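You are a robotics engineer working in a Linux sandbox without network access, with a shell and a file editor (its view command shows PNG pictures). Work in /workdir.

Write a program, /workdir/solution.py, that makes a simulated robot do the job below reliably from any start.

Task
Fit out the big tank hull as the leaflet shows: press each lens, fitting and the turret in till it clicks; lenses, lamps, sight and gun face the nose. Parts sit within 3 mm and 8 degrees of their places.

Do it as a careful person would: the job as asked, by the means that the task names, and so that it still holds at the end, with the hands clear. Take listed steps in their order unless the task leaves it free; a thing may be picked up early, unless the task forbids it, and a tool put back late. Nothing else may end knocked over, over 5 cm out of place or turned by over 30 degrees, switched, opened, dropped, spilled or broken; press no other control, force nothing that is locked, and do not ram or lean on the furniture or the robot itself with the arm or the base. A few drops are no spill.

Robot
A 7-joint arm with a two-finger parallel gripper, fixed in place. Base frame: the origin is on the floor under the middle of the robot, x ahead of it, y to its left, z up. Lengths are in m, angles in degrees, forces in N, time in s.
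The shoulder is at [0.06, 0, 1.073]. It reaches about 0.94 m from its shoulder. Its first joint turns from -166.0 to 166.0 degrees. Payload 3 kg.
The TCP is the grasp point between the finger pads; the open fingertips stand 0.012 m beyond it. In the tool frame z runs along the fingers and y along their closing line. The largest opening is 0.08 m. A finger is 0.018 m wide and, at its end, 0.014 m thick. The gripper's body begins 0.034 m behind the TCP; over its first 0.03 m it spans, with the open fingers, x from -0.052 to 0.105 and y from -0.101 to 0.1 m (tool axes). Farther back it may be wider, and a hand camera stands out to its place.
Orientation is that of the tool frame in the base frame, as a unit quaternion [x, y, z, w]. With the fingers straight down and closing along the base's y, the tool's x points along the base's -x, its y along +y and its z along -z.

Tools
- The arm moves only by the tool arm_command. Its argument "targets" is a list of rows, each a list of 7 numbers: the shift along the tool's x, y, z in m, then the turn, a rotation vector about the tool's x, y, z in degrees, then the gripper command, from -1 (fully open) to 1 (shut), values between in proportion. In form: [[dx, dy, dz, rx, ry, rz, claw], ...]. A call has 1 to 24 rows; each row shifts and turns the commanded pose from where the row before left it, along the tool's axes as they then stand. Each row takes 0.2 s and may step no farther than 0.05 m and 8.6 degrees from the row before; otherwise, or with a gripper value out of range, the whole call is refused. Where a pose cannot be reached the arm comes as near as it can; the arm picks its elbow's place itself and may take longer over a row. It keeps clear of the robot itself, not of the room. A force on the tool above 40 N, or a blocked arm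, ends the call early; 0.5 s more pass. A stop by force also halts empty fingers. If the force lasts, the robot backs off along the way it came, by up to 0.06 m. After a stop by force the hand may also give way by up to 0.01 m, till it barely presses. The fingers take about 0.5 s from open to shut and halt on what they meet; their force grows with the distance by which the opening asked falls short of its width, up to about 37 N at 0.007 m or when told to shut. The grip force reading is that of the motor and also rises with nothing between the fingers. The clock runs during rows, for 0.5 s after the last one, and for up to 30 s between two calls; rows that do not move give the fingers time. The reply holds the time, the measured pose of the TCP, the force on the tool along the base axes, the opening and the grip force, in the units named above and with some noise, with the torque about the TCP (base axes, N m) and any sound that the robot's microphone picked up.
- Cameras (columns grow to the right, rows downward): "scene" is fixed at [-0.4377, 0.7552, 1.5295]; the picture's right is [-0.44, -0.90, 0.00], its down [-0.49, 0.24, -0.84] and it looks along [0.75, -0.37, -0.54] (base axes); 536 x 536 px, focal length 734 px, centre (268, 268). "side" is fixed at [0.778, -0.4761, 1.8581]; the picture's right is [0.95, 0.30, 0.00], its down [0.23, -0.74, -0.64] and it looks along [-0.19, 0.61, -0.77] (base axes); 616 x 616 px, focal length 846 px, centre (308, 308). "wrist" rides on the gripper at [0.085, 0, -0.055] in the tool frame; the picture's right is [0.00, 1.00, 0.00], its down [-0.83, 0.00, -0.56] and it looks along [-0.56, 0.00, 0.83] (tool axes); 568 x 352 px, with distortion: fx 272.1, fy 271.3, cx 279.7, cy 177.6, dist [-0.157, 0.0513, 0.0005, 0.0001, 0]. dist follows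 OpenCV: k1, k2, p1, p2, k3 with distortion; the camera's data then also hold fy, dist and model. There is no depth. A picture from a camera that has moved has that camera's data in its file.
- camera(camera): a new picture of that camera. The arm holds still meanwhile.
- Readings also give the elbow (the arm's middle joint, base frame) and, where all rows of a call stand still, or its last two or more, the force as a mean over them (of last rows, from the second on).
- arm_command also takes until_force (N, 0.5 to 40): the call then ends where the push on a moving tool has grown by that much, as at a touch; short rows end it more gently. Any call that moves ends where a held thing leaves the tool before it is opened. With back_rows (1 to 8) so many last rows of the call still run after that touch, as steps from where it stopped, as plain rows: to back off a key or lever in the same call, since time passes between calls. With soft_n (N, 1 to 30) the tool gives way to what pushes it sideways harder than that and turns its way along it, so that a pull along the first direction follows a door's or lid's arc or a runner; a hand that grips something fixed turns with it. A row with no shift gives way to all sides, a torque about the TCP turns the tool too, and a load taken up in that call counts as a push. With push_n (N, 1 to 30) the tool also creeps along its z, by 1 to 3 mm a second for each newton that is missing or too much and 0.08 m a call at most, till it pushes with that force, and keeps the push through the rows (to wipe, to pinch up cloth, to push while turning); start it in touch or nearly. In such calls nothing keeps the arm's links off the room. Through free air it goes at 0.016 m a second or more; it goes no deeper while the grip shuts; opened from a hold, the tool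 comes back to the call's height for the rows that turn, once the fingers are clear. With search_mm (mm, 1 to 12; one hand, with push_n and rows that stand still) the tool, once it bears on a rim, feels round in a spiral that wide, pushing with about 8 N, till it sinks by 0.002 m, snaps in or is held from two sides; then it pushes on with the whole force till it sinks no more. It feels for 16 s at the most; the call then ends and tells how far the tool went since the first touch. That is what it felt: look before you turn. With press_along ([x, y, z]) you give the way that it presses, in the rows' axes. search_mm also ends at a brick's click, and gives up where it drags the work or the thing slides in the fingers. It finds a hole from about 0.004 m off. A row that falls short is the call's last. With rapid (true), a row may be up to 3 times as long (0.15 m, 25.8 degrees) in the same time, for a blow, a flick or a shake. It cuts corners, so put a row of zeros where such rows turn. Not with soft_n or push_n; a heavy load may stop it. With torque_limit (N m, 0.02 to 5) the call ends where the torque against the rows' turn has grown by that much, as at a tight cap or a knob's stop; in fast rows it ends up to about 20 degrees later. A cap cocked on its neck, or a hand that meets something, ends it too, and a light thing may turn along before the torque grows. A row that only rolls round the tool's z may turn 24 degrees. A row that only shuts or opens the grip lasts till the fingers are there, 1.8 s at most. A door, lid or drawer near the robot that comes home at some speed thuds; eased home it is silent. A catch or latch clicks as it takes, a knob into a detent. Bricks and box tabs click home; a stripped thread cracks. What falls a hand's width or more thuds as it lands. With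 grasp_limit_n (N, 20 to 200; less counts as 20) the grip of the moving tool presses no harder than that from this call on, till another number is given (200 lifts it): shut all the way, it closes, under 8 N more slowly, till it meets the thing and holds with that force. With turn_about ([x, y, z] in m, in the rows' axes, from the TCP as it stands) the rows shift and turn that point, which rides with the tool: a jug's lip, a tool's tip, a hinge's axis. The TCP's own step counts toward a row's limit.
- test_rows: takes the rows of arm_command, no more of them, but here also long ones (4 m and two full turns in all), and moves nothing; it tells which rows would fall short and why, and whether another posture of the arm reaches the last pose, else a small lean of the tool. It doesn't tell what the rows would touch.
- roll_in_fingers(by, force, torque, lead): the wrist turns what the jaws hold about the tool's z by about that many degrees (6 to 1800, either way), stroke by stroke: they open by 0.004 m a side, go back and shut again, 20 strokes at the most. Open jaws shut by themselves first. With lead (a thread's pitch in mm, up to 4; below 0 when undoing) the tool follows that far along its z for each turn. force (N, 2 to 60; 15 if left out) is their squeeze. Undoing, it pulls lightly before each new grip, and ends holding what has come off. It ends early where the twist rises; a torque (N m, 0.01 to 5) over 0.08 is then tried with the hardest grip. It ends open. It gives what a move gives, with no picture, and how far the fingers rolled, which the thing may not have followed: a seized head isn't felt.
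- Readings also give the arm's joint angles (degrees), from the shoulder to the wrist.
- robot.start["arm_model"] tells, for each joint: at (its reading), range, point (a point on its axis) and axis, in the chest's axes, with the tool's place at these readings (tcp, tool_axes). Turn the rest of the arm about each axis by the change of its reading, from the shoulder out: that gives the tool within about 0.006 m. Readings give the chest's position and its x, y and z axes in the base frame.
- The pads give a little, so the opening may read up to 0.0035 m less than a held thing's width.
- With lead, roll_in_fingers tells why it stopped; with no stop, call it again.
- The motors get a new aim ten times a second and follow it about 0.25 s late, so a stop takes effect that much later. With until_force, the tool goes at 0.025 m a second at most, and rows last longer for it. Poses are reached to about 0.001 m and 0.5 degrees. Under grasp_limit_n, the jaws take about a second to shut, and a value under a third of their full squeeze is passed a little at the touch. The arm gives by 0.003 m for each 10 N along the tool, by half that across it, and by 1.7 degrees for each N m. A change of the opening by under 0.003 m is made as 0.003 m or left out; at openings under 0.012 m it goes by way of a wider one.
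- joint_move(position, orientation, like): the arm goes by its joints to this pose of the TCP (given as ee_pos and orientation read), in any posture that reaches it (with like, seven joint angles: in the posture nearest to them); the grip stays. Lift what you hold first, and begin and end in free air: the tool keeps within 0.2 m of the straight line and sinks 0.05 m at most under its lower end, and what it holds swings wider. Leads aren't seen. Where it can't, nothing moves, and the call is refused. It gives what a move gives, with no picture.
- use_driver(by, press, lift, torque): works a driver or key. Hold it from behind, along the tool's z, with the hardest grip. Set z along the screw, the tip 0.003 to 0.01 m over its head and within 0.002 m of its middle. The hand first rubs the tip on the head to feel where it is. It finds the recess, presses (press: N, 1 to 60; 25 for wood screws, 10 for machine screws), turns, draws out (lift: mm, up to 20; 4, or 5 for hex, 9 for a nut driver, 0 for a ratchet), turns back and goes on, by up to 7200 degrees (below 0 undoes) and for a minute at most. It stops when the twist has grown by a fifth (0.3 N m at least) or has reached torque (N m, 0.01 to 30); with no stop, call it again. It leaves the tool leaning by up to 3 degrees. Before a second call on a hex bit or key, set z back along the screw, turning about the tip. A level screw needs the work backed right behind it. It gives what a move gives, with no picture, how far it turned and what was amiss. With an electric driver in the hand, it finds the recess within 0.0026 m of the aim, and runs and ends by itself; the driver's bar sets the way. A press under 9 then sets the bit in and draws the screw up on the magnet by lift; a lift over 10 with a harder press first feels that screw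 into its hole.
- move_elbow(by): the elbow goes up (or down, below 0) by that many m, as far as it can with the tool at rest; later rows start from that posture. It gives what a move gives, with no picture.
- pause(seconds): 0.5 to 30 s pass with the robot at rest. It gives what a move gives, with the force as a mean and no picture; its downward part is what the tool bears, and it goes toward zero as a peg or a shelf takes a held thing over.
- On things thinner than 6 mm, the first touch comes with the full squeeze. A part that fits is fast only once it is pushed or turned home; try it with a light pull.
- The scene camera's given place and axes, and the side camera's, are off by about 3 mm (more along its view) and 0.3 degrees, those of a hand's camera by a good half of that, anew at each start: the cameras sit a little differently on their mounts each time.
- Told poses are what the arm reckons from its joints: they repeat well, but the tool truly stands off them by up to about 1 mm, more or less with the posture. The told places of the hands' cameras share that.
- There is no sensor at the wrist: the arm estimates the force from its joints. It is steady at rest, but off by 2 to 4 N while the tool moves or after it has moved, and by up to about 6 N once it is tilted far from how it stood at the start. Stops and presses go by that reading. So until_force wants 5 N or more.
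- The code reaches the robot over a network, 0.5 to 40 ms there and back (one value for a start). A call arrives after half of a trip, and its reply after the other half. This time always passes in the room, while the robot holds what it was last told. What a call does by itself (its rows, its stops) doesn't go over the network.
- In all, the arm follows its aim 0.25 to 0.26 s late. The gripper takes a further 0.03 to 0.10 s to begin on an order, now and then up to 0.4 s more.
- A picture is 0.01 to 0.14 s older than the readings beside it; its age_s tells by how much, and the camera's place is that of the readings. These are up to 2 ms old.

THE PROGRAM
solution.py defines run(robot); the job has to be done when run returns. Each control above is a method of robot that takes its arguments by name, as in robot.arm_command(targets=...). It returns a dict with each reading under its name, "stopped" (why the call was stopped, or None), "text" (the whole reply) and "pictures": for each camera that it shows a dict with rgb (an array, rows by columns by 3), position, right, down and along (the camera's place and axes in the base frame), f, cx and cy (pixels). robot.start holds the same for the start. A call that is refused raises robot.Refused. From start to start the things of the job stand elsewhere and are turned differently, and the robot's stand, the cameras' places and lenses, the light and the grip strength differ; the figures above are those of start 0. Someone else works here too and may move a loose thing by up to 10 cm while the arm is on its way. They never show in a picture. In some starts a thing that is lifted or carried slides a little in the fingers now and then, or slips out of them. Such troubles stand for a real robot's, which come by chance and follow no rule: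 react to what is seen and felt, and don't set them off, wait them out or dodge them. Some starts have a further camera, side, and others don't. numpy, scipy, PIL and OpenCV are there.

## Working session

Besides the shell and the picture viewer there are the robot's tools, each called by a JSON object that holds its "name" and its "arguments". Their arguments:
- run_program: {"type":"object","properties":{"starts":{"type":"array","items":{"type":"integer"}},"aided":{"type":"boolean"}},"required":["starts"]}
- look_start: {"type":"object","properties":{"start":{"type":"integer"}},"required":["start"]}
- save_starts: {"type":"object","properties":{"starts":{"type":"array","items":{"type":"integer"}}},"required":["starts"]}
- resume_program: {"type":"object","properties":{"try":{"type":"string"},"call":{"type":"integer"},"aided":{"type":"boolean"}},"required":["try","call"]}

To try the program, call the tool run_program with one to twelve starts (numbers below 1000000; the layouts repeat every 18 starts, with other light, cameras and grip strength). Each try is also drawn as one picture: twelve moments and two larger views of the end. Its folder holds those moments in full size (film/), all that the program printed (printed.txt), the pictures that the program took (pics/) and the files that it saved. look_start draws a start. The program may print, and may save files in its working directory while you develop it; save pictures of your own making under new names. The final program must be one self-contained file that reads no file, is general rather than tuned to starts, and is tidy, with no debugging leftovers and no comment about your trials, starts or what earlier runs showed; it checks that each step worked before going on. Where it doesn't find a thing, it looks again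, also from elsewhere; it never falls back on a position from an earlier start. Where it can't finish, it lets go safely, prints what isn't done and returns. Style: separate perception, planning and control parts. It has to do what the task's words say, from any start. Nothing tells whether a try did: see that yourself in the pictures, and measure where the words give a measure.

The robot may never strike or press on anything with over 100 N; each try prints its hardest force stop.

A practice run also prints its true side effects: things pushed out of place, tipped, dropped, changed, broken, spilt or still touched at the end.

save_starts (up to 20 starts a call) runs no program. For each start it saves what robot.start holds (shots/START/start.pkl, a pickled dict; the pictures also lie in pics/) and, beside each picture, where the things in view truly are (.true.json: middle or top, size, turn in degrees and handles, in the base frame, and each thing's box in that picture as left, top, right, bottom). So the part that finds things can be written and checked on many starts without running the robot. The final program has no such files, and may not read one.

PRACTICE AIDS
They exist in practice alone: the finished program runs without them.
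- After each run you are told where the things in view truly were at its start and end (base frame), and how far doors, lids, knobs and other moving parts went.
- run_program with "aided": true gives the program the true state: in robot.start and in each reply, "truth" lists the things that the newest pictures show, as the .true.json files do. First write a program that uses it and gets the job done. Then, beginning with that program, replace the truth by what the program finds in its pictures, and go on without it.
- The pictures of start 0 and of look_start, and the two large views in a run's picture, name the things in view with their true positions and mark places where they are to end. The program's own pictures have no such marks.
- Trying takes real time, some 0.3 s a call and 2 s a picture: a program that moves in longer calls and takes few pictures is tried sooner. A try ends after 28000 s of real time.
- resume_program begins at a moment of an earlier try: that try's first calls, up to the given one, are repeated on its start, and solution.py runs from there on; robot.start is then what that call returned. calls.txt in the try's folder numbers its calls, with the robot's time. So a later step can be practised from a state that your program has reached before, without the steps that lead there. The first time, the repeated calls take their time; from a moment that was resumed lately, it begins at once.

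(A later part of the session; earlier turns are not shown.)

```bash
cd /workdir && ls && cat src/10_geometry.py src/20_edges.py src/30_kit.py
```

```text
Z.npy
ba.py
build.sh
cal4.pkl
cal6_3.pkl
cal6_6.pkl
dev.py
f1.py
h1.py
lib.py
m1.py
p1.py
pfit.py
pics
runs
shots
solution.py
src
start0
t1.py
t2.py
v
x1.py
x2.py
xlib.py
"""Fit out the big model tank: lenses, lamps, lockers, grilles, drums, turret, cupola, sight.

Parts of this file: geometry, the kit's dimensions, perception, planning, control, the job.
Lengths are in m and angles in degrees. A pose is a 4 x 4 matrix.
"""
import itertools
from dataclasses import dataclass, field

import cv2
import numpy as np
from scipy.spatial import ConvexHull
from scipy.spatial.transform import Rotation

MM = 0.001
X, Y, Z = np.eye(3)


# ======================================================================== geometry

def turn(axis, degrees):
    return Rotation.from_rotvec(np.asarray(axis, float) * degrees, degrees=True).as_matrix()


def turn_vector(rotation):
    return Rotation.from_matrix(rotation).as_rotvec(degrees=True)


def make_pose(place=(0, 0, 0), rotation=None):
    pose = np.eye(4)
    pose[:3, 3] = place
    if rotation is not None:
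        pose[:3, :3] = rotation
    return pose


def inverse(pose):
    return make_pose(-pose[:3, :3].T @ pose[:3, 3], pose[:3, :3].T)


def apply(pose, points):
    return np.asarray(points, float) @ pose[:3, :3].T + pose[:3, 3]


def shifted(pose, shift):
    return make_pose(pose[:3, 3] + shift, pose[:3, :3])


def unit(vector):
    vector = np.asarray(vector, float)
    return vector / np.maximum(np.linalg.norm(vector, axis=-1, keepdims=True), 1e-12)


def heading(vector):
    return float(np.degrees(np.arctan2(vector[1], vector[0])))


def wrap(degrees):
    return (degrees + 180.0) % 360.0 - 180.0


def difference(a, b):
    """Distance and angle between two poses."""
    return (float(np.linalg.norm(a[:3, 3] - b[:3, 3])),
            float(np.linalg.norm(turn_vector(a[:3, :3].T @ b[:3, :3]))))


def between(a, b, share):
    rotation = a[:3, :3] @ turn(turn_vector(a[:3, :3].T @ b[:3, :3]), share)
    return make_pose(a[:3, 3] + share * (b[:3, 3] - a[:3, 3]), rotation)


def pointing_down(yaw, lean=0.0):
    """Tool axes: fingers down, the hand camera looking toward yaw, the fingertips leant that way."""
    return turn(Z, yaw) @ turn(Y, -lean) @ np.diag([-1.0, 1.0, -1.0])


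# ======================================================================== perception: pictures and edge models

class Picture:
    """An image with its camera model. For the hand camera, tool and opening tell where the hand was."""

    def __init__(self, data, pose=None, tool=None, opening=0.08):
        self.rgb = np.asarray(data["rgb"], np.float32)
        if pose is None:
            axes = np.stack([data["right"], data["down"], data["along"]], axis=1)
            pose = make_pose(data["position"], Rotation.from_matrix(axes).as_matrix())
        self.pose, self.tool, self.opening = pose, tool, opening
        self.focal = np.array([data["f"], data.get("fy", data["f"])], float)
        self.centre = np.array([data["cx"], data["cy"]], float) - 0.5
        self.dist = np.asarray(data.get("dist", np.zeros(5)), float)
        self.size = np.array(self.rgb.shape[1::-1])

    @property
    def eye(self):
        return self.pose[:3, 3]

    def _distort(self, x, y):
        k1, k2, p1, p2, k3 = self.dist
        r2 = x * x + y * y
        gain = 1 + r2 * (k1 + r2 * (k2 + r2 * k3))
        return (x * gain + 2 * p1 * x * y + p2 * (r2 + 2 * x * x),
                y * gain + p1 * (r2 + 2 * y * y) + 2 * p2 * x * y)

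    def project(self, points):
        local = (points - self.eye) @ self.pose[:3, :3]
        depth = np.maximum(local[..., 2], 1e-3)
        x, y = self._distort(np.clip(local[..., 0] / depth, -3, 3), np.clip(local[..., 1] / depth, -3, 3))
        return np.stack([x, y], axis=-1) * self.focal + self.centre

    def rays(self, pixels):
        seen = (np.asarray(pixels, float) - self.centre) / self.focal
        ideal = seen.copy()
        for _ in range(15):
            ideal += seen - np.stack(self._distort(ideal[..., 0], ideal[..., 1]), axis=-1)
        return unit(np.concatenate([ideal, np.ones_like(ideal[..., :1])], axis=-1) @ self.pose[:3, :3].T)

    def on_level(self, pixels, height):
        rays = self.rays(pixels)
        return self.eye + rays * ((height - self.eye[2]) / np.minimum(rays[..., 2], -1e-3))[..., None]

    def inside(self, pixels, margin=3):
        return np.all((pixels > margin) & (pixels < self.size - 1 - margin), axis=-1)

    def colours(self, pixels):
        flat = np.ascontiguousarray(pixels, np.float32).reshape(-1, 2)
        grid = np.resize(flat, (-(-len(flat) // 512) * 512, 2)).reshape(-1, 512, 2)
        found = cv2.remap(self.rgb, grid, None, cv2.INTER_CUBIC, borderMode=cv2.BORDER_REPLICATE)
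        return found.reshape(-1, 3)[:len(flat)].reshape(pixels.shape[:-1] + (3,))

    def behind_fingers(self, points, margin=0.6 * MM):
        """Which points the fingers hide from the hand camera."""
        hidden = np.zeros(points.shape[:-1], bool)
        if self.tool is not None:
            to_tool = inverse(self.tool)
            eye, local = apply(to_tool, self.eye), apply(to_tool, points)
            for low, high in finger_boxes(self.opening):
                hidden |= sight_crosses_box(eye, local, low - margin, high + margin)
        return hidden

    def shows(self, points):
        return self.inside(self.project(points)) & ~self.behind_fingers(points)


def sight_crosses_box(eye, points, low, high):
    step = points - eye
    step = np.where(np.abs(step) < 1e-9, 1e-9, step)
    a, b = (low - eye) / step, (high - eye) / step
    enter, leave = np.minimum(a, b).max(axis=-1), np.maximum(a, b).min(axis=-1)
    return (enter < leave) & (enter < 1.0) & (leave > 0.0)


class Edges:
    """Short straight pieces of a thing's edges.

    faces holds the normals on both sides: a piece shows if one faces the eye, or, on a rounded
    surface (outline), if only one does. bright points to the lighter side where that is known.
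    """

    def __init__(self):
        self.ends, self.faces = np.zeros((0, 2, 3)), np.zeros((0, 2, 3))
        self.bright, self.outline = np.zeros((0, 3)), np.zeros(0, bool)

    def add(self, a, b, faces=(Z, Z), bright=(0, 0, 0), outline=False, piece=4 * MM, trim=0.7 * MM):
        a, b = np.asarray(a, float), np.asarray(b, float)
        a, b = a + trim * unit(b - a), b - trim * unit(b - a)
        count = max(1, round(np.linalg.norm(b - a) / piece))
        points = np.linspace(a, b, count + 1)
        self.ends = np.concatenate([self.ends, np.stack([points[:-1], points[1:]], axis=1)])
        self.faces = np.concatenate([self.faces, np.tile(unit(faces), (count, 1, 1))])
        self.bright = np.concatenate([self.bright, np.tile(bright, (count, 1))])
        self.outline = np.concatenate([self.outline, np.full(count, outline)])
        return self

    def showing(self, picture, pose, blocks=()):
        """Indices of the pieces that the picture can show; blocks are (pose, low, high) of things in the way."""
        ends = apply(pose, self.ends)
        middle = ends.mean(axis=1)
        toward = unit(picture.eye - middle)
        facing = np.einsum("nfk,nk->nf", self.faces @ pose[:3, :3].T, toward)
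        seen = np.where(self.outline, facing.prod(axis=1) < 0, facing.max(axis=1) > 0.08)
        seen &= np.abs((unit(ends[:, 1] - ends[:, 0]) * toward).sum(axis=1)) < 0.93
        seen &= picture.shows(ends).all(axis=1)
        for block_pose, low, high in blocks:
            back = inverse(block_pose)
            seen &= ~sight_crosses_box(apply(back, picture.eye), apply(back, middle), low, high)
        return np.flatnonzero(seen)


class EdgeScan:
    """How strong an edge the picture has at each offset across the pieces of a posed model."""

    STEP = 0.5

    def __init__(self, picture, edges, pose, reach, blocks=()):
        self.picture = picture
        self.index = edges.showing(picture, pose, blocks)
        ends = apply(pose, edges.ends[self.index])
        self.points = ends.mean(axis=1)
        self.pixels = picture.project(self.points)
        half = 0.5 * (picture.project(ends[:, 1]) - picture.project(ends[:, 0]))
        self.normal = unit(half)[:, ::-1] * [1, -1]
        self.offsets = np.arange(-reach, reach + 0.01, self.STEP)
        if not len(self.index):
            self.strength = np.zeros((0, len(self.offsets)))
            return
        across = np.arange(-reach - self.STEP, reach + self.STEP + 0.01, self.STEP)
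        along = np.linspace(-0.8, 0.8, 5)
        grid = (self.pixels[:, None, None] + across[None, :, None, None] * self.normal[:, None, None]
                + along[None, None, :, None] * half[:, None, None])
        profile = picture.colours(grid).mean(axis=2)
        level = profile.mean(axis=(1, 2), keepdims=True) + 40.0
        slope = (profile[:, 2:] - profile[:, :-2]) / (2 * self.STEP * level)
        bright = edges.bright[self.index] @ pose[:3, :3].T
        side = np.sign(((picture.project(self.points + MM * bright) - self.pixels) * self.normal).sum(axis=1))
        self.strength = np.where(side[:, None] == 0, np.sqrt((slope ** 2).mean(axis=2)),
                                 np.maximum(side[:, None] * slope.mean(axis=2), 0.0))

    def motion(self, moved_points):
        """Offsets across the pieces, in pixels, were their middles at moved_points."""
        return ((self.picture.project(moved_points) - self.pixels) * self.normal).sum(axis=-1)

    def peaks(self, width):
        """For each piece the offset and the strength of the best edge near it."""
        s = self.strength
        is_peak = (s[:, 1:-1] >= s[:, :-2]) & (s[:, 1:-1] > s[:, 2:])
        merit = is_peak * clarity(s[:, 1:-1]) * np.exp(-0.5 * (self.offsets[1:-1] / width) ** 2)
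        best, rows = merit.argmax(axis=1) + 1, np.arange(len(s))
        left, top, right = s[rows, best - 1], s[rows, best], s[rows, best + 1]
        fine = np.clip(0.5 * (right - left) / np.maximum(2 * top - left - right, 1e-9), -1, 1)
        return self.offsets[best] + self.STEP * fine, top * (merit[rows, best - 1] > 0)


def clarity(strength):
    """Edge strength squeezed to 0..1, so that faint edges count beside strong ones."""
    return strength / (strength + 0.04)


@dataclass
class Fit:
    pose: np.ndarray
    support: float      # share of the model's visible pieces that lie on an edge of the picture
    pieces: int


def fit_edges(pictures, edges, guess, spread, axes=np.eye(3), blocks=(), search=True):
    """The pose near guess that lays the model's edges on those of the pictures.

    spread holds how far off the guess may be: three shifts and three turns along the given axes.
    """
    spread = np.maximum(np.asarray(spread, float), 1e-7)
    random = np.random.default_rng(0)

    def posed(state):
        change = state * spread
        return make_pose(guess[:3, 3] + axes @ change[:3], turn(axes @ change[3:], 1.0) @ guess[:3, :3])

    def scan(state, reach):
        pose = posed(state)
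        scans = [EdgeScan(picture, edges, pose, reach, blocks) for picture in pictures]
        nudges = [posed(state + 0.01 * way) @ inverse(pose) for way in np.eye(6)]
        slopes = [np.stack([s.motion(apply(nudge, s.points)) / 0.01 for nudge in nudges], axis=1) for s in scans]
        return scans, np.concatenate(slopes)

    state = np.zeros(6)
    for scale in (1.0, 0.35) if search else ():
        _, slope = scan(state, 1.0)
        if len(slope) < 4:
            return Fit(guess, 0.0, 0)
        reach = float(np.clip(np.ceil(2.5 * scale * np.linalg.norm(slope, axis=1).max()), 3, 40))
        scans, slope = scan(state, reach)
        table = clarity(np.concatenate([s.strength for s in scans])).astype(np.float32)
        state = state + best_shift(table, slope / EdgeScan.STEP, state, scale, random)

    for width in (1.5, 1.0, 0.8, 0.8):
        scans, slope = scan(state, 3.0)
        if len(slope) < 4:
            return Fit(guess, 0.0, 0)
        offset, strength = map(np.concatenate, zip(*(s.peaks(width) for s in scans)))
        step = np.zeros(6)
        for _ in range(4):
            miss = offset - slope @ step
            weight = clarity(strength) ** 2 / (1 + (miss / (0.5 * width)) ** 2) ** 2 / 0.3 ** 2
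            step = np.linalg.solve((slope.T * weight) @ slope + np.eye(6), (slope.T * weight) @ offset - state)
        state = state + step
    on_edge = (np.abs(offset - slope @ step) < 0.8) & (strength > 0.015)
    return Fit(posed(state), float(on_edge.mean()), len(on_edge))


def best_shift(table, slope, state, scale, random):
    """Search, from coarse to fine, for the change of state that gathers most edge strength."""
    rows, middle = np.arange(len(table)), table.shape[1] // 2
    typical = max(float(np.median(np.linalg.norm(slope, axis=1))), 1e-3)
    seeds = np.zeros((1, 6))
    for radius in 1.2 * scale * 0.55 ** np.arange(6):
        blur = max(0.25 * radius * typical, 0.8)
        soft = cv2.GaussianBlur(table, (2 * int(3 * blur) + 1, 1), blur)
        tries = seeds[random.integers(len(seeds), size=1500)] + radius * random.normal(size=(1500, 6))
        tries = np.concatenate([seeds, tries])
        columns = np.clip(np.rint(tries @ slope.T).astype(int) + middle, 0, table.shape[1] - 1)
        merit = soft[rows, columns].mean(axis=1) - 0.002 * ((state + tries) ** 2).sum(axis=1)
        seeds = tries[np.argsort(-merit)[:20]]
    return seeds[0]


# ======================================================================== the hand and the kit (figures in mm)

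CAMERA_TILT = np.radians(34.2)
CAMERA_MOUNT = make_pose([0.085, 0.0, -0.055], np.array([
    [0.0, 1.0, 0.0],
    [-np.cos(CAMERA_TILT), 0.0, -np.sin(CAMERA_TILT)],
    [-np.sin(CAMERA_TILT), 0.0, np.cos(CAMERA_TILT)]]).T)


def finger_boxes(opening):
    """Boxes (low, high) in the tool frame that enclose the fingers."""
    boxes = []
    for side in (1, -1):
        for inner, outer, top, bottom, half in ((0, 13, -5.5, 10, 9.7), (7, 20, -14, -5, 10), (12, 27, -36, -14, 11)):
            y = sorted(side * (opening / 2 + d * MM) for d in (inner, outer))
            boxes.append((np.array([-half * MM, y[0], top * MM]), np.array([half * MM, y[1], bottom * MM])))
    return boxes


def pad_edges(opening):
    """The outline of the black pads as the hand camera sees it, in the tool frame."""
    near, far, top, tip, thick = 11.17, -7.74, -6.1, 7.5, 8.0
    edges = Edges()
    for side in (1, -1):
        def point(x, depth, z):
            return np.array([x * MM, side * (opening / 2 + depth * MM), z * MM])
        edges.add(point(near, thick, top), point(near, thick, tip), (X, X), side * Y, piece=3 * MM, trim=1.5 * MM)
        edges.add(point(near, thick, top), point(far, thick, top), (-Z, -Z), side * Y, piece=3 * MM, trim=1.5 * MM)
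        edges.add(point(near, 2, tip), point(near, thick, tip), (X, X), Z, piece=2 * MM)
        edges.add(point(far, 2, top), point(far, thick, top), (-Z, -Z), -X, piece=2 * MM)
    return edges


def add_rim(edges, middle, size):
    """The chamfered rim of a socket for a foot of this size; middle is level with the rim's top."""
    inner = np.asarray(size, float) / 2 + 0.65
    for half, drop, inward in ((inner + 1.95, 0.0, 1), (inner, 1.65, -1)):
        for out, along, far, long in ((X, Y, half[0], half[1]), (Y, X, half[1], half[0])):
            for side in (1, -1):
                centre = np.asarray(middle, float) + side * out * far - Z * drop
                face = Z if inward > 0 else Z - 1.65 * side * out
                edges.add((centre - along * long) * MM, (centre + along * long) * MM, (face, face),
                          -inward * side * out, piece=4.5 * MM, trim=MM)


def add_prism(edges, profile, half_width, rounded=False):
    """A (y, z) profile, counter-clockwise, drawn out along x."""
    points = np.array([[0.0, y, z] for y, z in profile]) * MM
    normals = np.cross(np.roll(points, -1, axis=0) - points, X)
    reach = X * half_width * MM
    for i, (a, b) in enumerate(zip(points, np.roll(points, -1, axis=0))):
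        edges.add(a - reach, a + reach, (normals[i - 1], normals[i]), outline=rounded, piece=3.5 * MM)
        for side in (1, -1):
            edges.add(a + side * reach, b + side * reach, (side * X, normals[i]), piece=3 * MM,
                      trim=0.0 if rounded else 0.7 * MM)
    return edges


def add_circle(edges, middle, radius, faces, step=15, bright=0):
    """A level circle; faces gives the two normals from the outward direction."""
    for angle in range(0, 360, step):
        a, out, b = (turn(Z, angle + share * step) @ X for share in (0, 0.5, 1))
        edges.add((middle + a * radius) * MM, (middle + b * radius) * MM, faces(out), bright * out,
                  piece=1.0, trim=0.0)


def box_corners(x, y, z):
    return np.array(list(itertools.product(x, y, z)), float)


def circle(radius, count=24):
    angles = np.arange(count) * 2 * np.pi / count
    return radius * np.stack([np.cos(angles), np.sin(angles)], axis=1)


@dataclass
class Kind:
    """A kind of part. Its frame: origin under the middle of its foot, z up, its face toward -y."""
    name: str
    edges: Edges
    corners: np.ndarray     # of its convex body, in m
    turns: tuple            # turns about z that leave it the same
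    size: np.ndarray = field(init=False)

    def __post_init__(self):
        self.size = np.ptp(self.corners, axis=0)


def block_kind(name, half_x, half_y, height, slope=None):
    """A block; slope gives the height at which its sloping face begins and the y at which it ends."""
    front = [(slope[1], height), (-half_y, slope[0])] if slope else [(-half_y, height)]
    edges = add_prism(Edges(), [(-half_y, 1.0), (half_y, 1.0), (half_y, height)] + front, half_x)
    corners = [(x, y, z) for x in (-half_x, half_x) for y, z in [(-half_y, 0), (half_y, 0), (half_y, height)] + front]
    return Kind(name, edges, np.array(corners) * MM, (0,) if slope else (0, 180))


def drum_kind():
    profile = circle(8.45) + [0, 12.7]
    edges = add_prism(Edges(), profile, 15.05, rounded=True)
    for side in (1, -1):
        face = side * Y - 0.3 * Z
        edges.add(np.array([-13, 7 * side, 1]) * MM, np.array([13, 7 * side, 1]) * MM, (face, face))
    corners = [(x, y, z) for x in (-15, 15) for y, z in profile] + list(box_corners((-13, 13), (-7, 7), (0,)))
    return Kind("drum", edges, np.array(corners) * MM, (0, 180))


def cupola_kind():
    edges = Edges()
    add_circle(edges, Z * 0.3, 9.55, lambda out: (out, -Z))
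    add_circle(edges, Z * 9.7, 9.55, lambda out: (out, out))
    add_circle(edges, Z * 12.0, 8.7, lambda out: (Z, Z))
    for angle in range(0, 360, 15):
        out = turn(Z, angle) @ X * 9.55
        edges.add(out * MM, (out + Z * 9.7) * MM, (turn(Z, 7.5) @ out, turn(Z, -7.5) @ out), outline=True)
    corners = [(x, y, z) for z in (0, 12) for x, y in circle(9.5)]
    return Kind("cupola", edges, np.array(corners) * MM, tuple(range(0, 360, 15)))


SIGHT_RIM = np.array([-11.05, -9.55, 40.1])
CUPOLA_PEG = np.array([11.05, 14.55, 36.6])
GUN_HEIGHT, GUN_TIP = 26.8, -141.5


def turret_kind():
    def ring(points, z):
        return np.array([(x, y, z) for x, y in points] + [(-x, y, z) for x, y in points[::-1]]) * MM
    roof = ring([(10.1, -29.1), (25.0, -14.4), (26.0, 13.6), (21.3, 41.2)], 36.6)
    skirt = ring([(10.2, -32.5), (26.9, -15.8), (28.2, 14.8), (23.6, 42.4)], 17.5)
    edges = Edges()
    for i in range(8):
        j = (i + 1) % 8
        wall = np.cross(skirt[j] - skirt[i], roof[i] - skirt[i])
        edges.add(roof[i], roof[j], (Z, wall))
        if i != 7:
            edges.add(skirt[i], skirt[j], (wall, wall))
    add_rim(edges, SIGHT_RIM, (14, 16))
    mantlet = np.array([(8.05, -31.7, 32.2), (8.05, -38.75, 32.2), (-8.05, -38.75, 32.2), (-8.05, -31.7, 32.2)]) * MM
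    for a, b in zip(mantlet, mantlet[1:]):
        edges.add(a, b)
    for angle in range(0, 360, 20):
        out = turn(Y, angle) @ X
        for start, end in ((-43, -77), (-105, -135)):
            edges.add((out * 3.2 + [0, start, GUN_HEIGHT]) * MM, (out * 3.2 + [0, end, GUN_HEIGHT]) * MM,
                      (turn(Y, -10) @ out, turn(Y, 10) @ out), outline=True, piece=6 * MM)
    foot = np.array([(x, y, 0.0) for x, y in circle(25.0)]) * MM
    return Kind("turret", edges, np.concatenate([roof, skirt, foot]), (0,))


KINDS = {kind.name: kind for kind in (
    block_kind("lens", 8.0, 5.5, 14.0, (6.5, -1.05)),
    block_kind("lamp", 7.0, 6.05, 15.2, (6.4, -1.8)),
    block_kind("locker", 6.05, 18.1, 13.9),
    block_kind("grille", 13.1, 16.1, 12.0),
    drum_kind(),
    turret_kind(),
    cupola_kind(),
    block_kind("sight", 7.05, 8.0, 15.0, (7.2, -3.45)))}

# The hull's frame: origin under its middle, z up, the nose toward -y.
# For each pair of sockets: x, y, height of the rim's top, size of the foot that it takes.
HULL_SOCKETS = {"lens": (26.0, -57.0, 55.6, (16, 11)),
                "lamp": (46.05, -85.05, 55.0, (14, 12.3)),
                "locker": (50.4, -0.95, 55.6, (12.2, 36.2)),
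                "grille": (22.0, 59.05, 55.3, (26.1, 32.1)),
                "drum": (21.0, 104.05, 47.7, (26, 13.9))}
TURRET_HOLE = np.array([0.0, -8.6, 50.7])
SOCKET_DEPTH = 3.5


def hull_edges():
    edges = Edges()
    for x, y, top, size in HULL_SOCKETS.values():
        for side in (1, -1):
            add_rim(edges, (side * x, y, top), size)
    add_circle(edges, TURRET_HOLE, 26.05, lambda out: (Z, Z), step=12, bright=1)
    return edges


HULL_EDGES = hull_edges()
```

```bash
cd /workdir && cat x1.py x2.py && ls runs && ls runs/010_start8 runs/010_start8/film && cat dev.py pfit.py
```

```text
import pickle
np.set_printoptions(suppress=True,precision=2,linewidth=200)
class XArm:
    def __init__(s,robot):
        s.r=robot; s.claw=-1; s.take(robot.start)
        d=robot.start['pictures']['wrist']; e=pad_edges(robot.start['opening'])
        b=inverse(CAMERA_MOUNT); e.ends=apply(b,e.ends);e.faces=e.faces@b[:3,:3].T;e.bright=e.bright@b[:3,:3].T
        f=fit_edges([Picture(d,np.eye(4))],e,np.eye(4),[.001,.001,.002,.17,.17,.17]);s.M=CAMERA_MOUNT@inverse(f.pose)
    def take(s,o):
        s.o=o; s.T=make_pose(o['ee_pos'],Rotation.from_quat(o['orientation']).as_matrix()); return o
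    def rows(s,G,step=0.045,tn=8):
        d,a=difference(s.T,G);n=max(1,int(np.ceil(max(d/step,a/tn))));out=[];A=s.T
        for i in range(n):
            B=between(s.T,G,(i+1)/n);D=inverse(A)@B;out.append([*map(float,D[:3,3]),*map(float,turn_vector(D[:3,:3])),float(s.claw)]);A=B
        return out
    def go(s,G,step=0.045,**kw):
        rows=s.rows(G,step)
        for i in range(0,len(rows),24):
            o=s.take(s.r.arm_command(targets=rows[i:i+24],**kw))
            if o['stopped']: print('STOP',o['stopped']); break
        return o
    def err(s,G): D=inverse(G)@s.T; return np.r_[D[:3,3]*1e3,turn_vector(D[:3,:3])]
    def fine(s,G,n=3,v=False):
        for i in range(n):
            s.go(G);e=s.err(G)
            if v: print('  fine',e)
            if np.abs(e[:3]).max()<.25 and np.abs(e[3:]).max()<.3: break
    def grip(s,w,**kw):
        s.claw=float(np.clip(1-w/0.04,-1,1)); return s.take(s.r.arm_command(targets=[[0,0,0,0,0,0,s.claw]],**kw))
    def pic(s):
        o=s.r.camera(camera='wrist');s.truth=o.get('truth')
        return Picture(o['pictures']['wrist'],s.T@s.M,s.T,s.o['opening'])
    def log(s,tag,ref=None):
        o=s.o; extra={k:v for k,v in o.items() if k not in ('stopped','text','t','ee_pos','orientation','contact_force','wrist_torque','opening','finger_force','joint angles','elbow',"joints allow a turn about the tool's z of",'chest position','chest axes','pictures','truth')}
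        print(tag,'' if ref is None else s.err(ref),'F',o['contact_force'],'w',o['opening'],o['finger_force'],extra)
def show(T): return np.r_[T[:3,3]*1e3,turn_vector(T[:3,:3])]
def find(robot,key,i=0):
    t=[x for x in robot.start['truth'] if key in x['name']][i]
    return make_pose([*t['centre'][:2],t['foot_top_z'][0]],turn(Z,t['yaw']))
def run(robot):
    a=XArm(robot); H=find(robot,'hull'); yaw=heading(H[:3,1])
    a.go(make_pose(H[:3,3]+Z*.2,pointing_down(yaw)))
    a.go(make_pose(H[:3,3]+Z*.14,pointing_down(yaw)))
    f=fit_edges([a.pic()],HULL_EDGES,H,[.002,.002,.001,.1,.1,1]);H=f.pose;print('hull',show(H),f.support)
    TU=None
    for name,i,side,gz,gy in (('lens',0,-1,.0165,90),('lamp',0,-1,.0165,90),('locker',0,-1,.0165,90),('grille',0,-1,.0165,90),('drum',0,-1,.02,90),('drum',1,1,.0175,180),('turret',0,0,.029,90),('cupola',0,0,.014,90),('sight',0,0,.0165,90)):
        K=KINDS[name];P=find(robot,name,i)
        if name=='turret': P=P@make_pose([0,.0475,0])
        G0=make_pose([0,0,gz],pointing_down(gy));w=K.size[0 if gy==90 else 1]
        a.claw=max(-1,1-(w+.02)/.04)
        a.go(shifted(P@G0,Z*.1));a.go(shifted(P@G0,Z*.025))
        f=fit_edges([a.pic()],K.edges,P,[.002,.002,.0007,.1,.1,1 if name!='cupola' else 0]);P=f.pose;print('==',name,show(P),f.support)
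        a.go(shifted(P@G0,Z*.004));a.go(P@G0)
        a.grip(0);a.log('grip',P@G0); held=inverse(a.T)@P;held[1,3]=0
        a.go(shifted(a.T,Z*.11))
        base,E=(H,HULL_EDGES) if TU is None else (TU,KINDS['turret'].edges)
        if name in HULL_SOCKETS: x,y,top,_=HULL_SOCKETS[name];S=np.array([side*x,y,top])
        else: S={'turret':TURRET_HOLE,'sight':SIGHT_RIM,'cupola':CUPOLA_PEG+[0,0,7]}[name]
        S=make_pose(S*MM)
        a.go(shifted(base@S@inverse(held),Z*.05));a.go(shifted(base@S@inverse(held),Z*.012))
        p=a.pic();f=fit_edges([p],K.edges,a.T@held,[.001,.0002,.0005,.3,1,.3],axes=a.T[:3,:3]);h2=inverse(a.T)@f.pose
        print('held change',show(inverse(held)@h2),f.support,f.pieces)
        f=fit_edges([p],E,base,[.001,.001,.001,.1,.1,.5]);base=f.pose;print('base',show(base),f.support,f.pieces)
        G=base@S@inverse(h2)
        a.go(shifted(G,Z*.001));out=[]
        for k in range(26):
            a.take(robot.arm_command(targets=[[0,0,.001,0,0,0,1]]));out.append('%.1f/%.0f'%(a.err(G)[2],a.o['contact_force'][2]))
            if 'click' in a.o['text'] or 'sound' in a.o['text']: a.log('SOUND',G);out.append('*')
            if a.o['contact_force'][2]>30 or a.o['stopped']: break
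        print(' '.join(out));a.log('end',G);a.pic()
        a.grip(w+.008)
        a.go(shifted(G,Z*.025));p=a.pic()
        f=fit_edges([p],E,base,[.001,.001,.001,.1,.1,.5]);base=f.pose;print('base',show(base),f.support,f.pieces)
        f=fit_edges([p],K.edges,base@S@make_pose([0,0,-{'turret':.009,'cupola':.007}.get(name,.0035)]),[.0003,.0003,.002,.5,.5,1]);print('seat',show(inverse(base@S)@f.pose),f.support)
        if TU is None: H=base
        else: TU=base
        if name=='turret': TU=f.pose
        a.go(shifted(G,Z*.08))
    for y in (0,70,-70):
        a.go(make_pose(H[:3,3]+Z*.14,pointing_down(yaw+y)));a.pic()
002_start1
003_start12
004_start8
005_start8
006_start3
006_start6
009_start8
010_start8
runs/010_start8:
calls.txt
film
film.png
pics
printed.txt
solution.py

runs/010_start8/film:
00_0s.png
01_17s.png
02_38s.png
03_53s.png
04_69s.png
05_91s.png
06_108s.png
07_134s.png
08_159s.png
09_186s.png
10_230s.png
11_260s.png
import pickle,json,cv2,numpy as np
def load(s): return pickle.load(open(f'/workdir/shots/{s}/start.pkl','rb'))
def truth(s):
    names={}
    for c in ['scene','side','wrist']:
        try: T=json.load(open(f'/workdir/shots/{s}/pics/000_{c}.true.json'))['things']
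        except FileNotFoundError: continue
        for x in T: names[(x['name'],tuple(x['centre']))]=x
    return list(names.values())
def pic(path):
    p=json.load(open(path.replace('.png','.json')))
    p={k:(np.array(v) if isinstance(v,list) else v) for k,v in p.items()}
    p['rgb']=cv2.imread(path)[...,::-1].copy(); return p
def proj(p,X):
    X=np.asarray(X,float)-p['position']
    x=X@p['right'];y=X@p['down'];z=X@p['along']
    x=x/z;y=y/z
    if 'dist' in p:
        k1,k2,p1,p2,k3=p['dist'];r2=x*x+y*y;g=1+k1*r2+k2*r2*r2+k3*r2**3
        x,y=x*g+2*p1*x*y+p2*(r2+2*x*x),y*g+p1*(r2+2*y*y)+2*p2*x*y
    return np.stack([p['f']*x+p['cx'],p.get('fy',p['f'])*y+p['cy']],-1)
def ray(p,uv):
    uv=np.asarray(uv,float)
    x=(uv[...,0]-p['cx'])/p['f'];y=(uv[...,1]-p['cy'])/p.get('fy',p['f'])
    if 'dist' in p:
        k1,k2,p1,p2,k3=p['dist'];x0,y0=x,y
        for _ in range(20):
            r2=x*x+y*y;g=1+k1*r2+k2*r2*r2+k3*r2**3
            x,y=(x0-2*p1*x*y-p2*(r2+2*x*x))/g,(y0-p1*(r2+2*y*y)-2*p2*x*y)/g
    d=x[...,None]*p['right']+y[...,None]*p['down']+p['along']
    return d/np.linalg.norm(d,axis=-1,keepdims=True)
def tri(obs):
    A=np.zeros((3,3));b=np.zeros(3)
    for p,uv in obs:
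        d=ray(p,uv);M=np.eye(3)-np.outer(d,d);A+=M;b+=M@p['position']
    return np.linalg.solve(A,b)
def onz(p,uv,z):
    d=ray(p,uv);return p['position']+d*((z-p['position'][2])/d[...,2])[...,None]
def save(name,rgb): cv2.imwrite('/workdir/v/'+name+'.png',np.ascontiguousarray(rgb[...,::-1]))
import glob
def wrists(run): return [pic(f) for f in sorted(glob.glob(f'/workdir/runs/{run}*/pics/*wrist.png'))]
def sheet(name,I,cols,k=1.0,labels=None):
    I=[cv2.resize(np.ascontiguousarray(i),None,fx=k,fy=k,interpolation=cv2.INTER_CUBIC) for i in I]
    h=max(i.shape[0] for i in I);w=max(i.shape[1] for i in I)
    I=[cv2.copyMakeBorder(i,0,h-i.shape[0],0,w-i.shape[1],cv2.BORDER_CONSTANT) for i in I]
    for n,i in enumerate(I): cv2.putText(i,str(n if labels is None else labels[n]),(3,16),0,0.55,(255,255,0),1,cv2.LINE_AA)
    while len(I)%cols: I.append(np.zeros_like(I[0]))
    save(name,np.vstack([np.hstack(I[r:r+cols]) for r in range(0,len(I),cols)]))
# parametric model fitting (development only)
from lib import *
import dev,pickle,glob
np.set_printoptions(suppress=True,precision=2,linewidth=170)
def pfit(items,x,sig,widths=(3,2,1.5,1,.8,.8,.8),verbose=True,x0=None):
    """items(x)-> list of (picture,edges,pose); pictures fixed"""
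    x=np.array(x,float);x0=x.copy() if x0 is None else np.array(x0,float);sig=np.array(sig,float)
    for w in widths:
        it=items(x);sc=[EdgeScan(p,e,T,max(3,2.5*w)//1) for p,e,T in it]
        J=[]
        for k in range(len(x)):
            y=x.copy();y[k]+=0.003*sig[k]
            cols=[]
            for s,(p,e,T),(p0,e0,T0) in zip(sc,items(y),it):
                cols.append(s.motion(apply(T,e.ends[s.index]).mean(1))/0.003 if len(e.ends)==len(e0.ends) else np.zeros(len(s.index)))
            J.append(np.concatenate(cols))
        J=np.array(J).T
        off,st=map(np.concatenate,zip(*(s.peaks(w) for s in sc)))
        d=np.zeros(len(x))
        for _ in range(5):
            m=off-J@d;W=clarity(st)**2/(1+(m/(.5*w))**2)**2/.09
            H=(J.T*W)@J+np.eye(len(x));d=np.linalg.solve(H,(J.T*W)@off-(x-x0)/sig)
        x=x+d*sig
    if verbose: print('n',len(m),'med',np.median(abs(m)).round(3),'inl',((abs(m)<.8)&(st>.015)).mean().round(2))
    return x,np.sqrt(np.diag(np.linalg.inv(H)))*sig
def overlay(p,items,k=6,pad=8,box=None):
    segs=[]
    for e,T in items:
        i=e.showing(p,T); segs.append(p.project(apply(T,e.ends[i])))
    S=np.concatenate(segs)
    if box is None:
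        if not len(S): return np.zeros((50,50,3),np.uint8)
        lo=np.maximum(S.reshape(-1,2).min(0)-pad,0).astype(int);hi=(S.reshape(-1,2).max(0)+pad).astype(int)
    else: lo,hi=np.array(box[:2]),np.array(box[2:])
    im=cv2.resize(p.rgb[lo[1]:hi[1],lo[0]:hi[0]].astype(np.uint8),None,fx=k,fy=k,interpolation=cv2.INTER_CUBIC)
    for a,b in ((S-lo+.5)*k-.5)*16: cv2.line(im,tuple(a.astype(int)),tuple(((a+3*b)/4).astype(int)),(255,0,255),1,cv2.LINE_AA,4)
    return im
A=np.radians(34.2);M0=make_pose([0.085,0,-0.055],np.array([[0,1,0],[-np.cos(A),0,-np.sin(A)],[-np.sin(A),0,np.cos(A)]]).T)
def dpose(d): return make_pose(np.array(d[:3])*MM,turn(d[3:6],1))
def finger_edges(w):
    import f1;return f1.fingers([11.17,-7.74,-6.1,7.5,8,13],w)
def cal_mount(data,w):
    e=finger_edges(w);e.ends=apply(inverse(M0),e.ends);e.faces=e.faces@M0[:3,:3];e.bright=e.bright@M0[:3,:3]
    f=fit_edges([Picture(data,np.eye(4))],e,np.eye(4),[.001,.001,.002,.17,.17,.17]);return M0@inverse(f.pose)
def runpics(run):
    W=dev.wrists(run);M=cal_mount(W[0],0.08);out=[]
    for w in W:
        T=Picture(w).pose@inverse(M0);out.append(Picture(w,T@M,T))
    return out
```

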